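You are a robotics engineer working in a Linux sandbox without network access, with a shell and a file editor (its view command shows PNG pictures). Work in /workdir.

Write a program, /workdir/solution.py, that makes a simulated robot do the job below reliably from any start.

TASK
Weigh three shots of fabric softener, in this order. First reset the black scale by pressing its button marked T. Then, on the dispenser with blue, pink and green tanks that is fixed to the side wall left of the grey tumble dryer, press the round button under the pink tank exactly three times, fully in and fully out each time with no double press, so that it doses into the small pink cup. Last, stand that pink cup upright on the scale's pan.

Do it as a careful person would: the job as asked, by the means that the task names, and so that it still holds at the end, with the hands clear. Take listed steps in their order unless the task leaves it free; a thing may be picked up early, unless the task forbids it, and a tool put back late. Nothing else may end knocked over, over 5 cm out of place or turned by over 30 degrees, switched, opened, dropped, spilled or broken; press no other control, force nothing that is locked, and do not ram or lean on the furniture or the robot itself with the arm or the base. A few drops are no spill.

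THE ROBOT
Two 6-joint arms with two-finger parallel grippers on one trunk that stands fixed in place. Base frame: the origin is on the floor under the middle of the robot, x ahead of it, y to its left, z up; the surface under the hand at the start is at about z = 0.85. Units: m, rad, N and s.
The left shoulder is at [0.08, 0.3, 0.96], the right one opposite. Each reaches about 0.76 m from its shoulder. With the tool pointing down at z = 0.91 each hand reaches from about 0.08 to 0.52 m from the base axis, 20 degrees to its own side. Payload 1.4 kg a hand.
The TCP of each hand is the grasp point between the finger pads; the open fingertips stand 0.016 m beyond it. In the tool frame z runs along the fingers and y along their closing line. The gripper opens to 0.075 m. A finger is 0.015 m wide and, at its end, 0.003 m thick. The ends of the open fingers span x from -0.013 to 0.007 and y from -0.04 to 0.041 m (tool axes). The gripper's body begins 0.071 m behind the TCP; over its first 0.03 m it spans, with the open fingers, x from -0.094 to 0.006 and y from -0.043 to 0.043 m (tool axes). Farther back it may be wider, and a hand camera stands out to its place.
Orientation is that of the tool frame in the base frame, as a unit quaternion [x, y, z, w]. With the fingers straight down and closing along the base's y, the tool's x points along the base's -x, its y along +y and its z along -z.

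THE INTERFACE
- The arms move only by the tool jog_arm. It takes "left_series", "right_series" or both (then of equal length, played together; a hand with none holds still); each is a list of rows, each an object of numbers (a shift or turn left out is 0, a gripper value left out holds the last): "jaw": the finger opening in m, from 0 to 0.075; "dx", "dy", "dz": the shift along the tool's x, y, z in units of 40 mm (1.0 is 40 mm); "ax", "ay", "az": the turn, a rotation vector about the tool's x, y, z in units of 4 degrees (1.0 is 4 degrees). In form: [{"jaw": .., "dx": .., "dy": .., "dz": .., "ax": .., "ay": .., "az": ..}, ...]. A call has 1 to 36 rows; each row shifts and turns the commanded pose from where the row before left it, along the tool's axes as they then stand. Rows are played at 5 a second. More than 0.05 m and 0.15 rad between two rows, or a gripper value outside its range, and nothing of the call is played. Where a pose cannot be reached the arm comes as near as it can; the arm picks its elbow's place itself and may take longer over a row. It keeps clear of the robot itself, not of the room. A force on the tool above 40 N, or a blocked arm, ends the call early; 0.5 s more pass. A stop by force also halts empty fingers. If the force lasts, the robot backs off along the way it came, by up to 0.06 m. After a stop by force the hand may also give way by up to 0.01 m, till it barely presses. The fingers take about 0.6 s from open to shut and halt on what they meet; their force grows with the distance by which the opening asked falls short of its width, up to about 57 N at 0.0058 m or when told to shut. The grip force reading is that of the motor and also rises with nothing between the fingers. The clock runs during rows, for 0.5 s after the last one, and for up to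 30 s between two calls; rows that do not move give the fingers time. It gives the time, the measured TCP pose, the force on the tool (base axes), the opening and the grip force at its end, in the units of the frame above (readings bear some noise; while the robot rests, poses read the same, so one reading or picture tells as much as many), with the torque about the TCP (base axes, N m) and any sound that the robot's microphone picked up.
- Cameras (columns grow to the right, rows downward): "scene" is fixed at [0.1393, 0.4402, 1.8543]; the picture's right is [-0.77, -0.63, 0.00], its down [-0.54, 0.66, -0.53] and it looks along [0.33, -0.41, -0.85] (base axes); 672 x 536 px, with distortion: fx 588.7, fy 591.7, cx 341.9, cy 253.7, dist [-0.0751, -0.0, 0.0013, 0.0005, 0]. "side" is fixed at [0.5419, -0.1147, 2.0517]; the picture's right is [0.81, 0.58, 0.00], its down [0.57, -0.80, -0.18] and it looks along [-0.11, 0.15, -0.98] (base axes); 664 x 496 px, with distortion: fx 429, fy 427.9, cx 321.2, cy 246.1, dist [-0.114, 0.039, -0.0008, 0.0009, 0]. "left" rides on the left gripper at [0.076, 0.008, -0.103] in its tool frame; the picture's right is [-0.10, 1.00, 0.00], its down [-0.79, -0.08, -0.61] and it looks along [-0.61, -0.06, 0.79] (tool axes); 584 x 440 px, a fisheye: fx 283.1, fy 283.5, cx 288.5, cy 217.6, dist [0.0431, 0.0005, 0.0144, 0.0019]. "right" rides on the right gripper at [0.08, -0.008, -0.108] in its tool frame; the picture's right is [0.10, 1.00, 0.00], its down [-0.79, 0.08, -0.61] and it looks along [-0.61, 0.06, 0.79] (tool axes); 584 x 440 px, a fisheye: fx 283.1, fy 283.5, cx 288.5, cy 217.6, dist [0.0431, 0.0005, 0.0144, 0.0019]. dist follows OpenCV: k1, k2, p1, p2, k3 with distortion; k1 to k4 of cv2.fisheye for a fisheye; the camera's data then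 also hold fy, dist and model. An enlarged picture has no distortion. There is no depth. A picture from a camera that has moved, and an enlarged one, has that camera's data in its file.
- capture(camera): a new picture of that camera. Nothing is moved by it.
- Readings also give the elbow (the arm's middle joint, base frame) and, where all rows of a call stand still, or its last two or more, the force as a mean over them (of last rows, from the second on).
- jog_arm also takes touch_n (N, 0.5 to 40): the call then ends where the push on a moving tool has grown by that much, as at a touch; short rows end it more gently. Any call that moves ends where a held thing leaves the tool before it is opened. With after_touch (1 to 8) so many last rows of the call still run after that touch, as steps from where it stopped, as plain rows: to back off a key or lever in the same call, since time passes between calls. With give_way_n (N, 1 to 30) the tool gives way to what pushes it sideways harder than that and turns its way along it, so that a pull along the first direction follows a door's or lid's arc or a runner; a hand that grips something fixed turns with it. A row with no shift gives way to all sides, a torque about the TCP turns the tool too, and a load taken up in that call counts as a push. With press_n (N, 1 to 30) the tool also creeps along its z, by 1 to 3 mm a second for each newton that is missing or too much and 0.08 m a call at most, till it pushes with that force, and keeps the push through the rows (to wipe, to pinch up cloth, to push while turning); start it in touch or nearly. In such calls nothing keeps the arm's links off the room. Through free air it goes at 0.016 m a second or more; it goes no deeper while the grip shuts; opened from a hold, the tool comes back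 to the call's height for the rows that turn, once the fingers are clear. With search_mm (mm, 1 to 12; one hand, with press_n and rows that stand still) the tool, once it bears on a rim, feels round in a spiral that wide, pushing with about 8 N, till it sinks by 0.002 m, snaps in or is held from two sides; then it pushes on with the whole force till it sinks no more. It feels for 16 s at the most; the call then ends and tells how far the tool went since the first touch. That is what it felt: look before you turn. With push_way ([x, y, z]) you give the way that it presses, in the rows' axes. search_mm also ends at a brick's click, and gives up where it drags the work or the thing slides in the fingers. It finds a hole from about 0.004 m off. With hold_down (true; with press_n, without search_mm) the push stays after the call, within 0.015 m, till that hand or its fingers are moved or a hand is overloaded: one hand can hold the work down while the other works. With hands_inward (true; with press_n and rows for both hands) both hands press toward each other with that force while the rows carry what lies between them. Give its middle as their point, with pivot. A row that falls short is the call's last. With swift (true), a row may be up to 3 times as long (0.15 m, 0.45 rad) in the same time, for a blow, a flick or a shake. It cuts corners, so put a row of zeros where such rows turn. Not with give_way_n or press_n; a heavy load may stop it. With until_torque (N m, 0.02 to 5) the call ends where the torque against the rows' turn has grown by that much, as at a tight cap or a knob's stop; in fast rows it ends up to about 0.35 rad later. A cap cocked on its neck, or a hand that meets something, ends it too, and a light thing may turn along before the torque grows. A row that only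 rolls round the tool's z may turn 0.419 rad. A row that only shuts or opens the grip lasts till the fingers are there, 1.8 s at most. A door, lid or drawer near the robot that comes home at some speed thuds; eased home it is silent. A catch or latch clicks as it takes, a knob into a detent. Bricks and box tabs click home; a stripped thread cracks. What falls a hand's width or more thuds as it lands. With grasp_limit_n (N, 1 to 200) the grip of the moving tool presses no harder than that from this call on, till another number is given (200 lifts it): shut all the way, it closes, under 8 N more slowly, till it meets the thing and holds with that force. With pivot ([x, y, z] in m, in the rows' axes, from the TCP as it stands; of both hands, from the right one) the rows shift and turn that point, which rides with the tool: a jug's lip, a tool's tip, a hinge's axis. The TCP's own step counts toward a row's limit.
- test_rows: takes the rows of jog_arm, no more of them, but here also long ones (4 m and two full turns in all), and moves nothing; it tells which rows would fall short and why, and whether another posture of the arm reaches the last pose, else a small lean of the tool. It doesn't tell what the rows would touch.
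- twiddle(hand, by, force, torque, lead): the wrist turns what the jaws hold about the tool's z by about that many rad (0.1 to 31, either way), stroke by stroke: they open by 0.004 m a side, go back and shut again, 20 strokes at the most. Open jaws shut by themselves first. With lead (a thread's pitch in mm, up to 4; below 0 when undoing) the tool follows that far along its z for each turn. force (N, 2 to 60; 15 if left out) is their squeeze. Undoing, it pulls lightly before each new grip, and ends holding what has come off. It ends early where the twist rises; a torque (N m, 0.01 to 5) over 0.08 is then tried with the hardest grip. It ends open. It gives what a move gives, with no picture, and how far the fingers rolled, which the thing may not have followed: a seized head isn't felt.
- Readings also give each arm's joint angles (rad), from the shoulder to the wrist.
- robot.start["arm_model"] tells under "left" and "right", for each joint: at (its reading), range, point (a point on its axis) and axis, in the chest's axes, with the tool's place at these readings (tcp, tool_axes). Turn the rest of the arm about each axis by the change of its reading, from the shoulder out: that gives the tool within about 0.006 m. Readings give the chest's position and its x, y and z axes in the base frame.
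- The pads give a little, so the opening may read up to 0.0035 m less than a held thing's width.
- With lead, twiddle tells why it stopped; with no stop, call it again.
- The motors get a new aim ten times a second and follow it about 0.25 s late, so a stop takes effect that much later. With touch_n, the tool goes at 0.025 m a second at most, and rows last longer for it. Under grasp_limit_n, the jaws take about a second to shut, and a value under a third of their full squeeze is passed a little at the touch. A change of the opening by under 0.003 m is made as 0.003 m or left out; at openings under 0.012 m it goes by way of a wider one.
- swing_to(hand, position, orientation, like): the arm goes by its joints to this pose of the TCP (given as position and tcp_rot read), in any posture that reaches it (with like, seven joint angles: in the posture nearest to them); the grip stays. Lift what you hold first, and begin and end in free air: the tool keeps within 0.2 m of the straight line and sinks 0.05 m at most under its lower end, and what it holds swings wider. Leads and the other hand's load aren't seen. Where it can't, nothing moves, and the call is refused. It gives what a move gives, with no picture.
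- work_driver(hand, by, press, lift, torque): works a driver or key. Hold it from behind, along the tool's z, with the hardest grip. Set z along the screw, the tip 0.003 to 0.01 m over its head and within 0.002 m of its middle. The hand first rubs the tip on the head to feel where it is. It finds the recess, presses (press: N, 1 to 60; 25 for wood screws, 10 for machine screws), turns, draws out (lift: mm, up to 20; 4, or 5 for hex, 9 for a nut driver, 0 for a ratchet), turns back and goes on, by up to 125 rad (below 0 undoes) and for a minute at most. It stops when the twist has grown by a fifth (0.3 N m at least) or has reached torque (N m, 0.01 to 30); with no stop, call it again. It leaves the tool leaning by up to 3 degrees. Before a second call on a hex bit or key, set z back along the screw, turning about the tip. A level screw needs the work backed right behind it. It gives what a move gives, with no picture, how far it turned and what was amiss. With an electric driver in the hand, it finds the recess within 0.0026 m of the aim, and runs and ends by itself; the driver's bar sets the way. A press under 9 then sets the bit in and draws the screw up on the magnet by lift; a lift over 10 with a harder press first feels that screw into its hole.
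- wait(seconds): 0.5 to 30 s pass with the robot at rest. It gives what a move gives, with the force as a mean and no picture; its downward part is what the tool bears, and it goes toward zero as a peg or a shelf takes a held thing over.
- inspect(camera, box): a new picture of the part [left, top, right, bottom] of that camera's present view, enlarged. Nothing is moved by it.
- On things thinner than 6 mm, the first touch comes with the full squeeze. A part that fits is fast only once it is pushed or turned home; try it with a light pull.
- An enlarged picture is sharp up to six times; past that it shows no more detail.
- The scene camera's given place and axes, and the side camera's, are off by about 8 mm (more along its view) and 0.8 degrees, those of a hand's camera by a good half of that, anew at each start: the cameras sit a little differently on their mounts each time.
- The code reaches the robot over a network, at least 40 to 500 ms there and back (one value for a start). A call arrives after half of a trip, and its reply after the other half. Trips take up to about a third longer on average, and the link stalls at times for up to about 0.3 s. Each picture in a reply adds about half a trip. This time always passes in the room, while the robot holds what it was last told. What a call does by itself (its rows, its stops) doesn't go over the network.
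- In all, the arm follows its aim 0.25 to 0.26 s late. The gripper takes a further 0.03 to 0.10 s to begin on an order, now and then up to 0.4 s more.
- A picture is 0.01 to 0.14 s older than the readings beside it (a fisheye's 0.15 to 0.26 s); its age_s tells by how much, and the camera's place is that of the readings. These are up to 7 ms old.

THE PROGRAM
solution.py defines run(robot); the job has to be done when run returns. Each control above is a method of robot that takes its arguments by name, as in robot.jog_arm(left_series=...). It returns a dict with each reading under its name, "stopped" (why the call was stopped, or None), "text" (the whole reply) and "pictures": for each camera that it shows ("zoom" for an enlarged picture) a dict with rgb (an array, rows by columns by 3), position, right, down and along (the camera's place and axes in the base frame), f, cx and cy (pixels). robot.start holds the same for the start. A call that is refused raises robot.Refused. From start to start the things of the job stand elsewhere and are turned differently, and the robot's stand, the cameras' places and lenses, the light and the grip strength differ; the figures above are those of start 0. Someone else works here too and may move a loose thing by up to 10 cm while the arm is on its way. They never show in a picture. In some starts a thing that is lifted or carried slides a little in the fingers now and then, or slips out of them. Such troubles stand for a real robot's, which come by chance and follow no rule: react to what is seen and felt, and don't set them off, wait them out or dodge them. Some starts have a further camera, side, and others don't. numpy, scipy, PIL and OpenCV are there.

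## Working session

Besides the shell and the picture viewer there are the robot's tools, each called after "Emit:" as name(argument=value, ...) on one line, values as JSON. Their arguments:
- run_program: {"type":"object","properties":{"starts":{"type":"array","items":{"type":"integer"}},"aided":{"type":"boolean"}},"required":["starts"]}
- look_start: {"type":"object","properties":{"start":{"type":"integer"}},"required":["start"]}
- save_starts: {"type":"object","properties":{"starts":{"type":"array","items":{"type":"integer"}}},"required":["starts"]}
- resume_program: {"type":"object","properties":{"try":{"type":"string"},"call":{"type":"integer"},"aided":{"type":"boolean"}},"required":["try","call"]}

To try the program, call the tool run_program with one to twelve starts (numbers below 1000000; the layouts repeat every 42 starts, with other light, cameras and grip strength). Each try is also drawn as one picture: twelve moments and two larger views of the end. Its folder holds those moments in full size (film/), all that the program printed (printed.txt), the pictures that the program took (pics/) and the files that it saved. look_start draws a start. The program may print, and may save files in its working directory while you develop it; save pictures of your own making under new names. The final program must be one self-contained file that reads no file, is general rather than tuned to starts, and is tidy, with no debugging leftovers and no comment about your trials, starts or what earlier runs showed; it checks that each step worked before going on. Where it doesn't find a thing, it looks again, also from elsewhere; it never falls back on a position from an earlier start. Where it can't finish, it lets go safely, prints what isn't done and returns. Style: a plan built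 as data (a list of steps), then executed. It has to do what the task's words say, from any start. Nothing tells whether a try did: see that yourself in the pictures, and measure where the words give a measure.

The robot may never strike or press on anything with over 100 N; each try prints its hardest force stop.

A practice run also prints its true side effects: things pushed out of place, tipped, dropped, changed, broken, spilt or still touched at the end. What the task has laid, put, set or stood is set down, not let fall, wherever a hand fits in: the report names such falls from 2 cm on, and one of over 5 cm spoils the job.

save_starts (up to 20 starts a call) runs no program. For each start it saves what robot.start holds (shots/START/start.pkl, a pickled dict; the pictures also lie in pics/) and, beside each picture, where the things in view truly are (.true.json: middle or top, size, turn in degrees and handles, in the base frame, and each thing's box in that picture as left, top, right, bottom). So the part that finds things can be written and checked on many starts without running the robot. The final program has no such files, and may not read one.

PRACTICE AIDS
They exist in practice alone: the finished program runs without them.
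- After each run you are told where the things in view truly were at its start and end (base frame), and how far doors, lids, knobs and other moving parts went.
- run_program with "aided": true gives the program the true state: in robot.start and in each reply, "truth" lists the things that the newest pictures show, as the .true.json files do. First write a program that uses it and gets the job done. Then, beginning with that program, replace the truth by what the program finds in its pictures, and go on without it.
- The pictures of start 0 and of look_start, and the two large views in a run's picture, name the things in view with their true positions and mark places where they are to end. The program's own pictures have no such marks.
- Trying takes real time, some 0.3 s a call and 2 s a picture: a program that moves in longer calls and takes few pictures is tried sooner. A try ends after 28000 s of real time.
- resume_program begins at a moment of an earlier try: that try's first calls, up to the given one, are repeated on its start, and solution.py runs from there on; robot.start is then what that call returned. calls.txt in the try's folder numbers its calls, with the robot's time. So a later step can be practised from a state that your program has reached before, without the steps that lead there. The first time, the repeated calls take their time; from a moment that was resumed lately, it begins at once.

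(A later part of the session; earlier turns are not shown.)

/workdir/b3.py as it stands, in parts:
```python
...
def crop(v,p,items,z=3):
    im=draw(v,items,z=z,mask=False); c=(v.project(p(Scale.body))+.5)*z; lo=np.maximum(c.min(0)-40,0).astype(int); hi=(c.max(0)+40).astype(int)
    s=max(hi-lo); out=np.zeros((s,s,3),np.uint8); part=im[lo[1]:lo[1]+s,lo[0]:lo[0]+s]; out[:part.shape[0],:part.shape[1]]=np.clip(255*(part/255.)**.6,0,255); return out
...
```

View /tmp/ends_017.png

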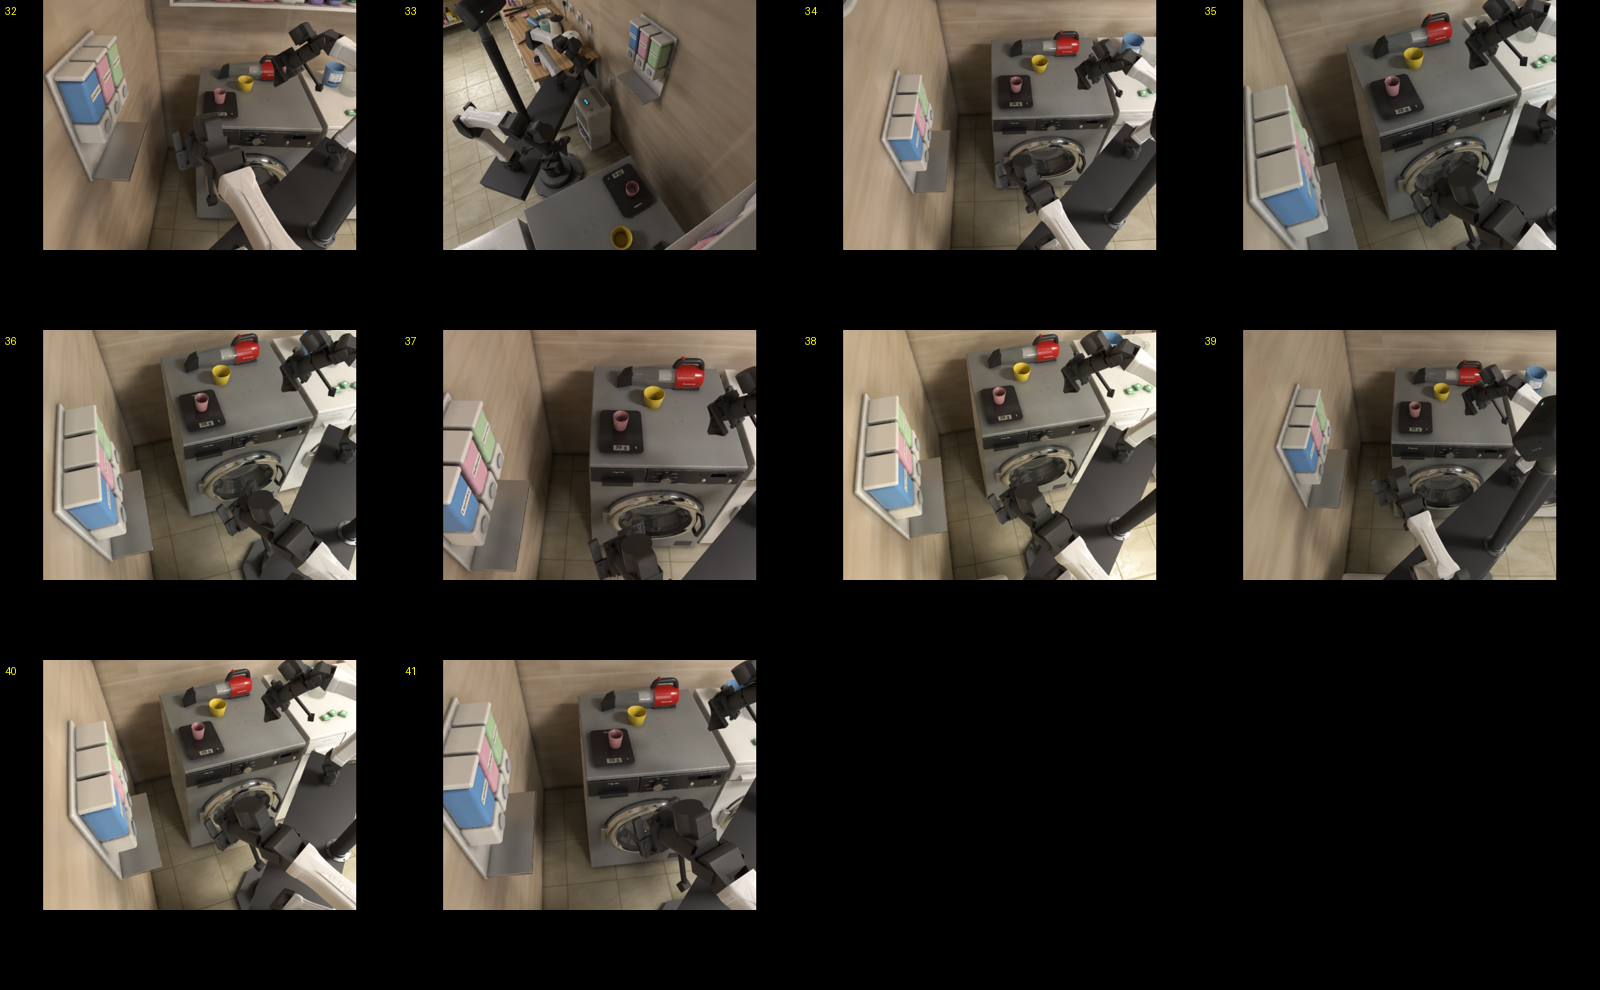

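```bash
cd /workdir && python3 - <<'E'
from PIL import Image, ImageDraw
import glob
# scale centres read off the montage (tile px, scale 0.625)
c={32:(220,105),33:(228,190),34:(215,92),35:(197,97),36:(203,82),37:(221,103),38:(200,76),39:(214,88),40:(201,80),41:(212,88)}
M=Image.new('RGB',(1600,1280))
for i,s in enumerate(range(32,42)):
    a=Image.open(sorted(glob.glob(f'runs/017_start{s}/film/*.png'))[-1]).convert('RGB')
    x,y=c[s][0]*1.6,c[s][1]*1.6
    t=a.crop((int(x-48),int(y-48),int(x+48),int(y+48))).resize((320,320),Image.LANCZOS)
    ImageDraw.Draw(t).text((5,5),str(s),fill=(255,255,0))
    M.paste(t,((i%5)*320,(i//5)*640))
    b=Image.open(sorted(glob.glob(f'runs/017_start{s}/pics/*_right.png'))[-1]).convert('RGB')
    b=b.crop((192,0,512,320))
    M.paste(b,((i%5)*320,(i//5)*640+320))
M.save('/tmp/disp_017.png')
E
```

```text
(no output)
```

View /tmp/disp_017.png

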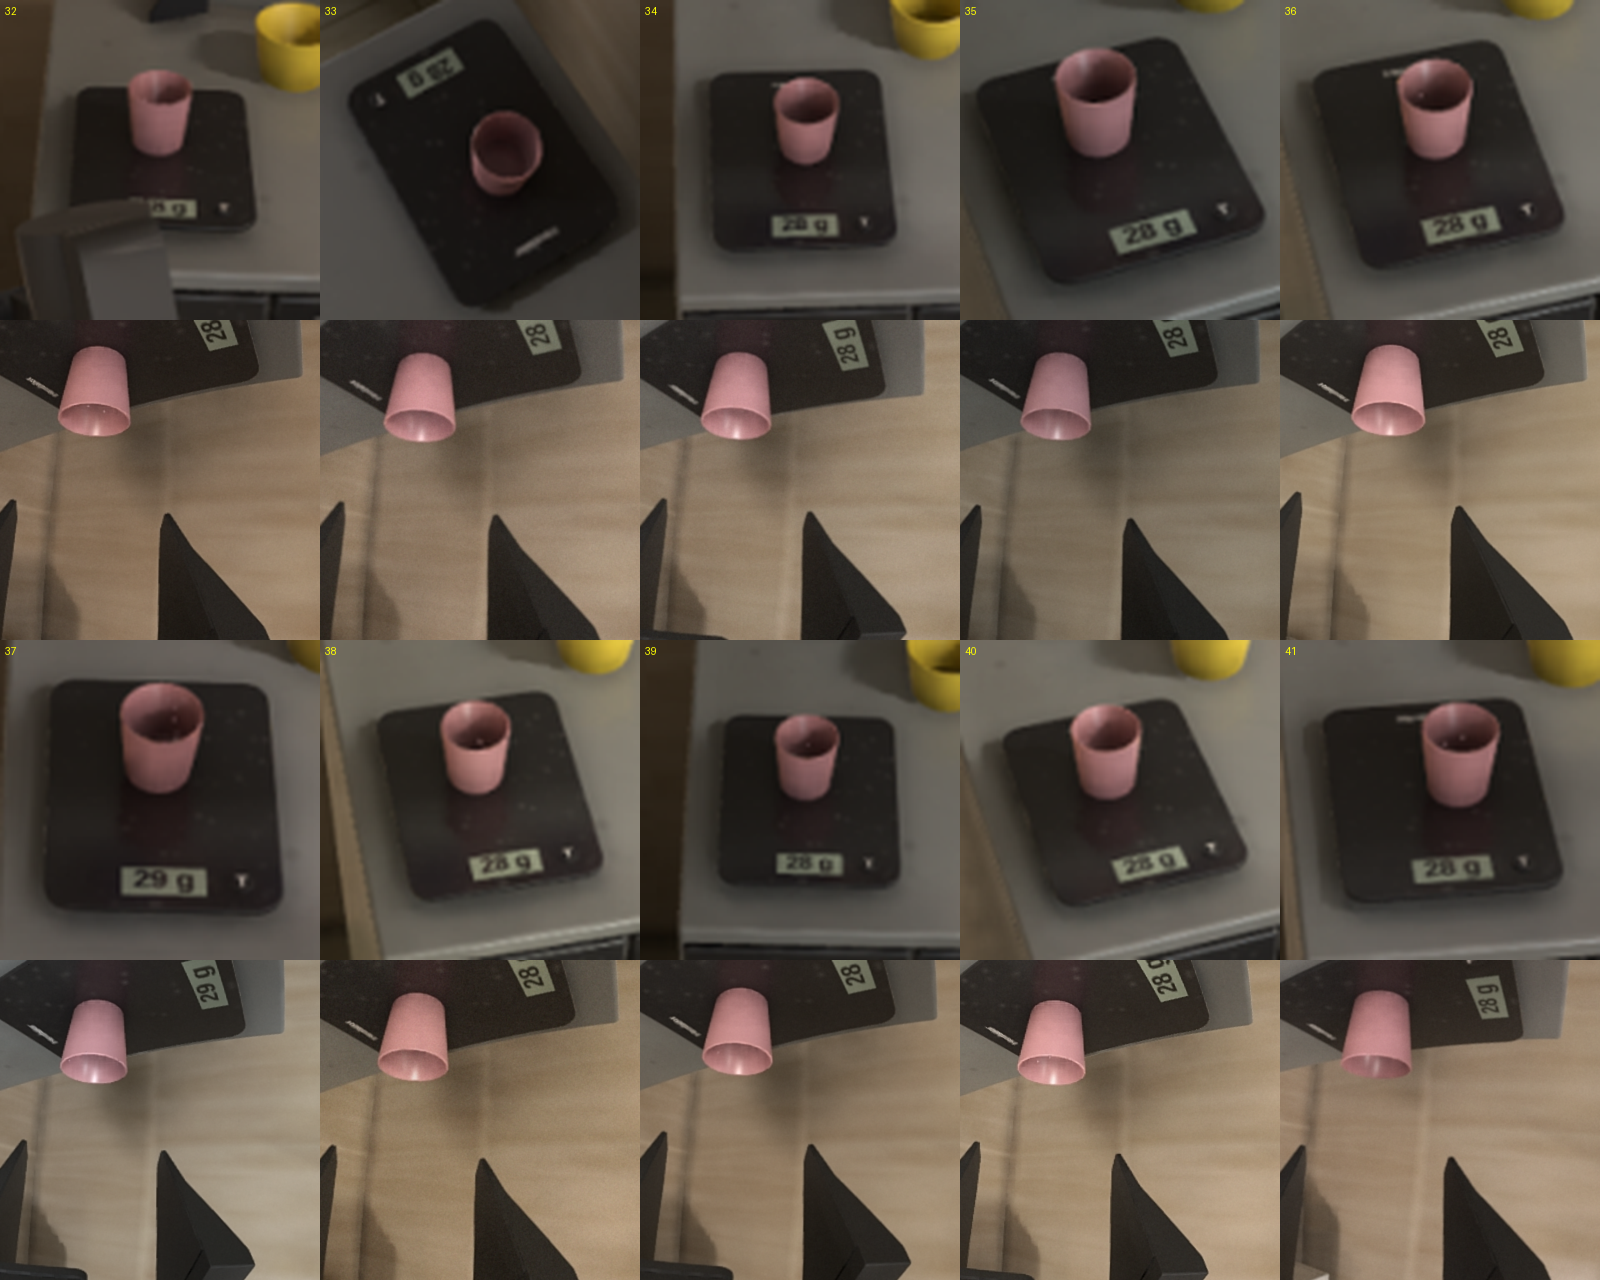

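```bash
cd /workdir && ls runs/017_start37/pics/*.png | xargs -n1 basename | tr '\n' ' '; echo; ls runs/017_start37/film; echo; paste <(cut -c1-34 runs/017_start37/calls.txt | head -105) <(cut -c1-34 runs/017_start38/calls.txt | head -105) | column -t -s$'\t'
```

```text
000_left.png 000_right.png 000_scene.png 000_side.png 003_right.png 007_right.png 010_right.png 016_right.png 033_left.png 037_left.png 039_left.png 042_left.png 044_left.png 060_left.png 062_left.png 077_left.png 080_left.png 095_right.png 099_left.png 102_left.png 106_left.png 115_left.png 147_right.png 150_right.png 160_right.png 163_right.png 166_right.png 167_right.png 182_right.png 
00_0s.png
01_21s.png
02_31s.png
03_49s.png
04_67s.png
05_78s.png
06_95s.png
07_108s.png
08_130s.png
09_155s.png
10_173s.png
11_192s.png
bash: column: command not found
```

```bash
cd /workdir && grep -n "def \|^class " solution.py | sed -n 1,140p
```

```text
18:class Trouble(Exception):
24:def length(v):
28:def unit(v):
32:def flat(v):
36:def bearing(v):
40:def heading(degrees):
45:def turn(rotvec):
49:def rotvec(matrix):
53:def yawed(degrees):
57:def pointing(yaw, pitch):
64:def grid(xs, ys, zs):
68:class Pose:
71:    def __init__(self, t, R):
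74:    def __call__(self, points):
77:    def local(self, points):
80:    def __matmul__(self, other):
83:    def inverse(self):
86:    def moved(self, shift, spin=(0, 0, 0)):
89:    def lean(self):
94:def upright(place):
98:def holding(point, place, axes):
105:def camera_of(picture):
110:class View:
113:    def __init__(self, picture, camera):
127:    def eye(self):
130:    def _pixels(self, q):
144:    def project(self, points):
147:    def rays(self, pixels):
155:    def hide(self, points, margin=4):
162:    def sample(self, image, pixels):
177:def trace(corners, step):
185:def ring(half_x, half_y, radius, z):
191:def silhouette(points, eye):
201:def outline(points, eye, colour, step):
206:def sides(corners, colour, step):
213:def painted(*patches):
220:def unhidden(line, eye, boxes):
227:class Shape:
240:class Dispenser(Shape):
265:    def cue(view):
268:    def edges(self, eye):
282:class Scale(Shape):
305:    def cue(view):
310:    def edges(self, eye):
314:class Cup(Shape):
328:    def edges(self, eye):
332:class Fingers(Shape):
341:    def __init__(self, gap):
345:    def solids(self):
348:    def edges(self, eye):
359:def likeness(view, shape, places, axes):
376:def guesses_around(pose, shape):
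384:def guesses_from_blobs(view, shape):
399:def search(view, shape, guesses):
401:    def ranked(rows):
420:def match_edges(view, shape, pose, reach):
445:def fit(view, shape, start, slack, level=True, widest=10):
457:        def misses(x):
470:def best_fit(view, shape, pose, shifts, slack):
476:def rough_poses(view, shape, expected):
489:def locate(view, shape, expected=None):
503:def top_view(view, scale, points):
509:def front_edge(view, scale):
528:def bare_spots(view, scale):
553:class Arm:
560:    def __init__(self, robot, side):
573:    def _read(self, reply):
578:    def azimuth(self, point):
581:    def around(self, azimuth, radius, height, pitch):
585:    def _tool_at(self, angles):
592:    def reaches(self, *poses, bend=LEAST_BEND):
600:        def error(x, pose):
608:    def first_reached(self, routes, what):
614:    def grips(self):
618:    def _play(self, rows, **options):
626:    def command(self, aim, pace=0.03, rest=0):
642:    def go(self, pose, pace=0.03):
647:    def settle(self, pose, pace=0.02, within=0.003):
662:    def withdraw(self):
667:    def jaws(self, gap):
671:    def _picture(self):
674:    def look(self, with_cup=False):
683:    def level(self, view, pose):
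692:    def calibrate(self):
711:def pitch_of(pose):
715:def backed_off(pose):
721:def grasp_route(cup, yaw, pitch, look_pitch):
728:def push(arm, button, way, most):
745:class Job:
748:    def __init__(self, robot):
754:    def over_tray(self, point):
758:    def over_scale(self, point):
761:    def beneath(self, point):
769:    def see(self, arm, view, shape):
778:    def see_tray(self, arm, view):
788:    def see_from_afar(self, shape):
797:    def seek(self, arm, shapes, lookouts):
808:    def close_in(self, arm, shape, route):
832:    def tare_route(self, scale):
840:    def pump_route(self, dispenser):
847:    def tray_route(self, cup):
855:    def spot_route(self, spot, pitch=6):
861:    def dryer_route(self, cup):
869:    def pan_route(self, scale):
880:    def pick_up(self, arm, route, lift):
894:    def check_hold(arm):
902:    def set_down(self, arm, place):
917:    def recover(self, arm):
935:    def draw_in(self, arm):
939:    def park(self, arm, place):
942:    def find(self, arm, shape, places):
952:    def tare(self, arm):
959:    def face_dispenser(self, arm):
963:    def cup_is_under_spout(self, arm):
967:    def cup_under_spout(self, arm):
979:    def aim_at_pump(self, arm):
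983:    def press_pump(self, arm):
987:    def choose_spot(self, arm):
1003:    def cup_to_dryer(self, arm):
1016:    def cup_is_on_pan(self, arm):
1022:    def cup_to_pan(self, arm):
1063:def carry_out(job, step):
1075:def run(robot):
```

```bash
cd /workdir && sed -n 726,744p solution.py && sed -n 950,986p solution.py && sed -n 1040,1083p solution.py; for s in 32 33 34 35 36 37 38 39 40 41; do echo "== $s: $(ls runs/017_start$s/pics/*_left.png | xargs -n1 basename | sed 's/_left.png//' | tr '\n' ' ')"; done; sed -n 40,100p runs/017_start37/calls.txt | tr '\n' ';'
```

```text
def push(arm, button, way, most):
    """Push the shut fingertips on a button till it clicks, then home, and let it out again.
    Till the click, the aim goes no more than most past the tool. Gives whether it clicked."""
    start, clicks = arm.aim, arm.clicks
    with suppress(Trouble):  # a stop by force only ends the stroke
        while (lead := (arm.aim.t - arm.tool.t) @ way) < most and arm.clicks == clicks:
            to_go = button - arm.tool(Fingers.TIP)
            if to_go @ way < -0.025:
                break
            aside = (to_go - (to_go @ way) * way) * (to_go @ way > 0.005)
            arm.command(arm.aim.moved(0.004 * way + 0.5 * aside))
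        if arm.clicks > clicks:
            arm.go(arm.aim.moved(max(0.013, 0.6 * lead) * way), 0.004)
    arm.go(start.moved(-0.01 * way), 0.01)
    return arm.clicks > clicks


        self.seek(arm, [shape], lookouts)

    def tare(self, arm):
        arm.jaws(0)
        self.close_in(arm, SCALE, self.tare_route)
        if not push(arm, self.at[SCALE](Scale.BUTTON), -UP, 0.028):
            raise Trouble("the T button does not click")
        arm.go(self.tare_route(self.at[SCALE])[0])

    def face_dispenser(self, arm):
        self.close_in(arm, DISPENSER, lambda dispenser: self.pump_route(dispenser)[:1])
        self.at[CUP] = upright(self.at[DISPENSER](Dispenser.CUP_PLACE))

    def cup_is_under_spout(self, arm):
        self.close_in(arm, CUP, lambda cup: self.tray_route(cup)[:1])
        return length(flat(self.at[CUP].t - self.at[DISPENSER](Dispenser.CUP_PLACE))) < SPOUT_PLAY

    def cup_under_spout(self, arm):
        """See that the cup stands under the pink tank's spout. If not, stand it there, a little
        short, to keep the hand off the buttons."""
        if self.cup_is_under_spout(arm):
            return
        self.pick_up(arm, self.tray_route, TRAY_HOVER)
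        place = self.at[DISPENSER](Dispenser.CUP_PLACE - [0, 0.005, 0])
        arm.settle(holding(arm.held.t, place + TRAY_HOVER * UP, arm.aim.R), 0.01)
        self.set_down(arm, place)
        if not self.cup_is_under_spout(arm):
            raise Trouble("the cup does not stand under the pink tank")

    def aim_at_pump(self, arm):
        arm.jaws(0)
        self.close_in(arm, DISPENSER, lambda dispenser: self.pump_route(dispenser)[1:])

    def press_pump(self, arm):
        if not push(arm, self.at[DISPENSER].t, self.at[DISPENSER].R[:, 1], 0.04):
            raise Trouble("the dispenser's button does not click")

SCALE_LOOKOUTS = [(0, 0.3, 1.1, 42), (-20, 0.25, 1.18, 35), (20, 0.3, 1.08, 55)]
DISPENSER_LOOKOUTS = [(-12, 0.25, 1.18, 18), (-35, 0.25, 1.1, 25), (5, 0.19, 1.2, 30)]

PLAN = [
    Step("draw the right hand in", "right", Job.draw_in),
    Step("find the scale", "right", Job.find, (SCALE, SCALE_LOOKOUTS)),
    Step("reset the scale", "right", Job.tare),
    Step("draw the left hand in", "left", Job.draw_in),
    Step("find the dispenser", "left", Job.find, (DISPENSER, DISPENSER_LOOKOUTS)),
    Step("face the dispenser", "left", Job.face_dispenser),
    *[step for shot in (1, 2, 3) for step in (
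        Step(f"have the cup under the pink tank for shot {shot}", "left", Job.cup_under_spout, tries=4),
        Step(f"aim at the button for shot {shot}", "left", Job.aim_at_pump),
        Step(f"press the button for shot {shot}", "left", Job.press_pump, tries=1))],
    Step("choose a spot on the dryer", "right", Job.choose_spot),
    Step("make way for the left hand", "right", Job.park, [(-60, 0.28, 1.12, 45)]),
    Step("stand the cup on the dryer", "left", Job.cup_to_dryer, tries=5),
    Step("take the left hand clear", "left", Job.park, [(-20, 0.28, 1.08, 30)]),
    Step("stand the cup on the pan", "right", Job.cup_to_pan, tries=5),
    Step("take the right hand clear", "right", Job.park, [(0, 0.3, 1.1, 50)]),
]


def carry_out(job, step):
    """Do a step; after trouble, make the hand safe and try again as often as the step allows."""
    arm = getattr(job, step.side)
    for tries_left in reversed(range(step.tries)):
        try:
            return step.action(job, arm, *step.arguments)
        except (Trouble, job.robot.Refused):
            job.recover(arm)
            if not tries_left:
                raise


def run(robot):
    job = Job(robot)
    for number, step in enumerate(PLAN):
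        try:
            carry_out(job, step)
        except (Trouble, robot.Refused) as trouble:
            print(f"Stopped: {trouble}. Not done: " + "; ".join(rest.what for rest in PLAN[number:]) + ".")
            return
    print("Done: the scale is reset, three shots are dosed and the cup stands on the pan.")
== 32: 000 029 033 035 038 041 056 058 075 077 097 100 104 114 
== 33: 000 029 033 035 038 040 056 058 075 077 098 101 105 114 
== 34: 000 030 034 037 039 042 056 058 074 076 095 098 102 112 
== 35: 000 030 035 038 040 043 057 059 075 077 097 100 104 114 
== 36: 000 032 036 039 041 044 058 061 077 079 098 101 105 108 119 
== 37: 000 033 037 039 042 044 060 062 077 080 099 102 106 115 
== 38: 000 030 035 038 040 043 057 059 075 077 097 100 104 113 
== 39: 000 031 035 038 040 043 058 061 078 080 101 104 108 118 
== 40: 000 030 034 036 039 041 056 059 074 076 095 099 102 112 
== 41: 000 031 035 038 040 043 058 060 077 079 100 103 107 117 
40 57.3 s jog_arm;41 58.1 s jog_arm;42 58.9 s jog_arm;43 59.7 s jog_arm;44 60.5 s jog_arm;45 61.4 s jog_arm;46 63.0 s jog_arm;47 65.0 s jog_arm;48 66.6 s jog_arm;49 66.7 s capture;50 68.7 s jog_arm;51 68.8 s capture;52 69.8 s jog_arm;53 70.7 s jog_arm;54 71.5 s jog_arm;55 72.3 s jog_arm;56 73.1 s jog_arm;57 73.9 s jog_arm;58 74.7 s jog_arm;59 75.5 s jog_arm;60 76.3 s jog_arm;61 77.9 s jog_arm;62 80.0 s jog_arm;63 81.6 s jog_arm;64 81.7 s capture;65 83.6 s jog_arm;66 83.7 s capture;67 84.8 s jog_arm;68 85.6 s jog_arm;69 86.4 s jog_arm;70 87.2 s jog_arm;71 88.0 s jog_arm;72 88.9 s jog_arm;73 89.7 s jog_arm;74 90.5 s jog_arm;75 91.3 s jog_arm;76 92.9 s jog_arm;77 94.9 s jog_arm;78 97.0 s jog_arm;79 97.0 s capture;80 100.8 s jog_arm;81 102.4 s jog_arm;82 102.5 s capture;83 104.8 s jog_arm;84 105.8 s jog_arm;85 105.9 s capture;86 108.4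 s jog_arm;87 109.4 s jog_arm;88 109.5 s capture;89 111.5 s jog_arm;90 113.7 s jog_arm;91 114.9 s jog_arm;92 115.9 s jog_arm;93 118.4 s jog_arm;94 123.2 s jog_arm;95 123.3 s capture;96 125.5 s jog_arm;97 126.3 s jog_arm;98 127.1 s jog_arm;99 127.9 s jog_arm;100 128.8 s jog_arm;
```

```bash
cd /workdir && python3 - <<'E'
from PIL import Image, ImageDraw
import glob,os
fs=['000_scene','003_right','016_right','044_left','060_left','062_left','077_left','080_left','095_right','160_right','166_right','182_right']
M=Image.new('RGB',(1600,900))
for i,f in enumerate(fs):
    a=Image.open(f'runs/017_start37/pics/{f}.png').convert('RGB').resize((400,300),Image.LANCZOS)
    ImageDraw.Draw(a).text((5,5),f,fill=(255,255,0)); M.paste(a,((i%4)*400,(i//4)*300))
M.save('/tmp/s37.png')
E
```

```text
(no output)
```

View /tmp/s37.png

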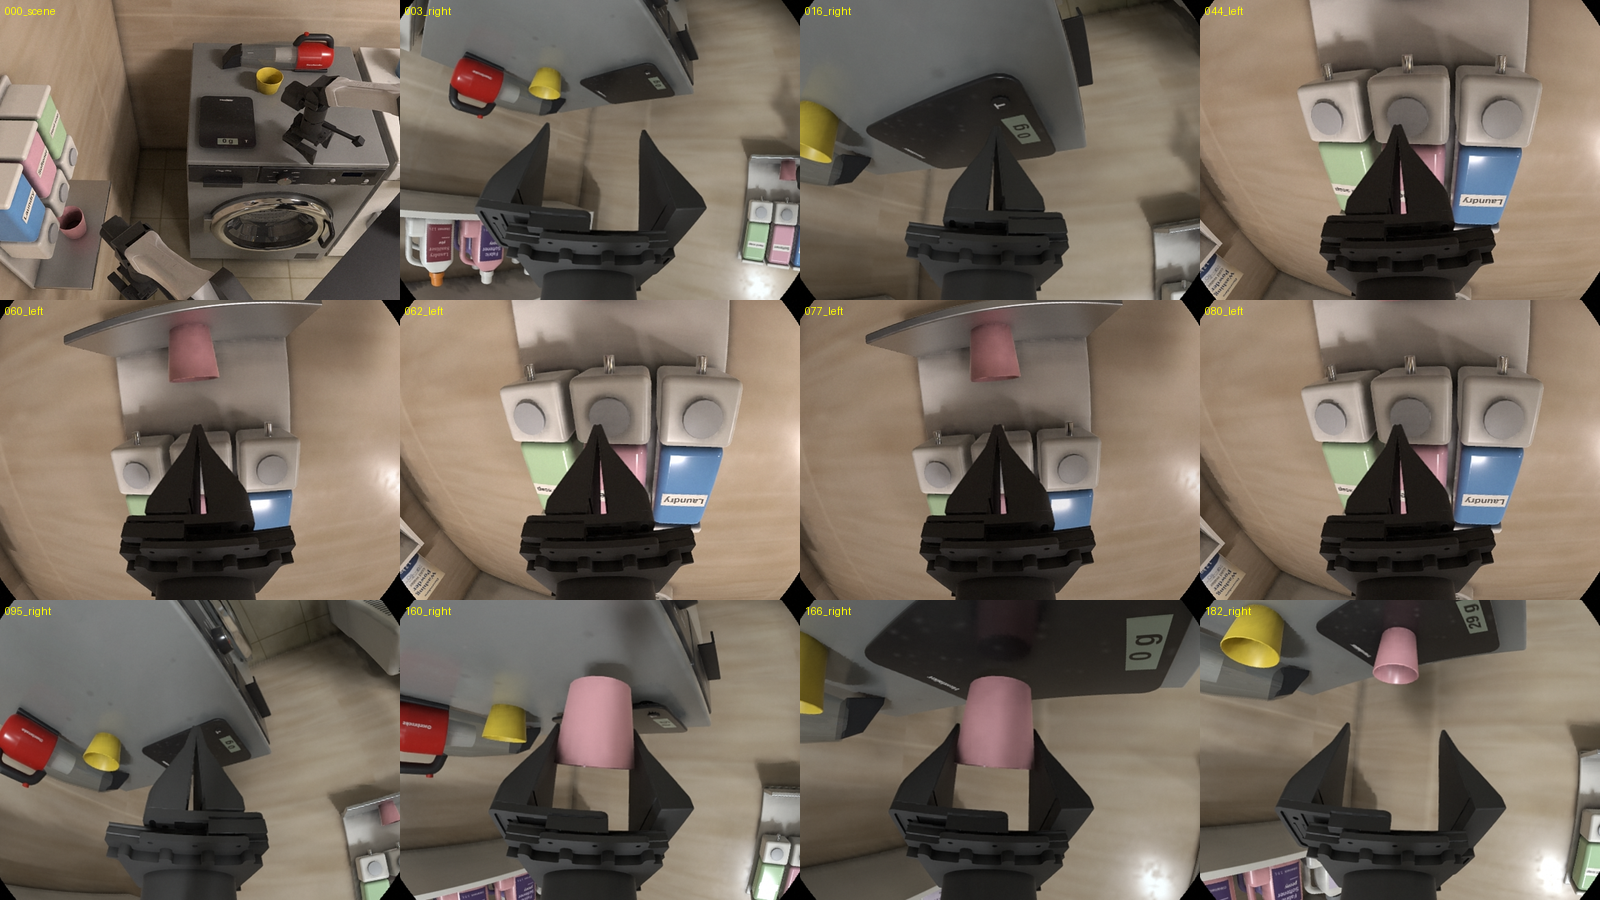

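```bash
cd /workdir && python3 - <<'E'
from PIL import Image, ImageDraw
import glob,os
M=Image.new('RGB',(1600,1000))
for i,s in enumerate(range(32,42)):
    L=sorted(glob.glob(f'runs/017_start{s}/pics/*_left.png'))[-2:]
    R=sorted(glob.glob(f'runs/017_start{s}/pics/*_right.png'))
    R=[R[-5],R[-4],R[-2]]
    for j,f in enumerate(L+R):
        a=Image.open(f).convert('RGB').crop((192,60,392,310)).resize((160,200),Image.LANCZOS)
        ImageDraw.Draw(a).text((3,3),f'{s} '+os.path.basename(f)[:-4],fill=(255,255,0))
        M.paste(a,((i%2)*800+j*160,(i//2)*200))
M.save('/tmp/held.png')
E
```

```text
(no output)
```

View /tmp/held.png

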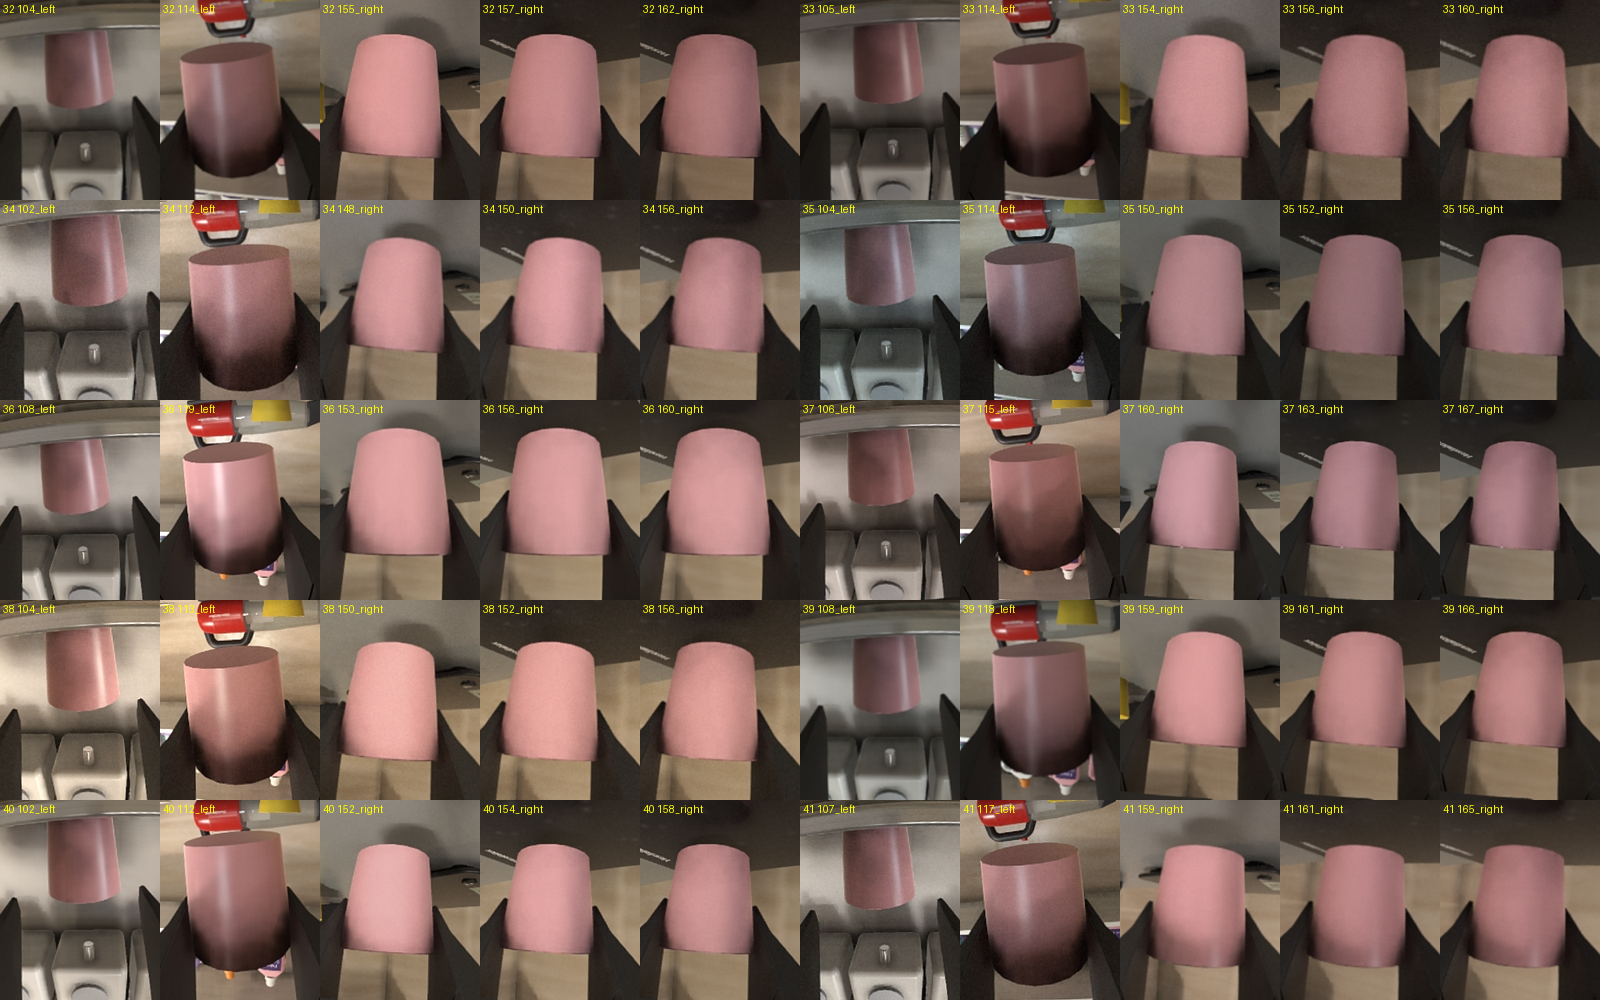

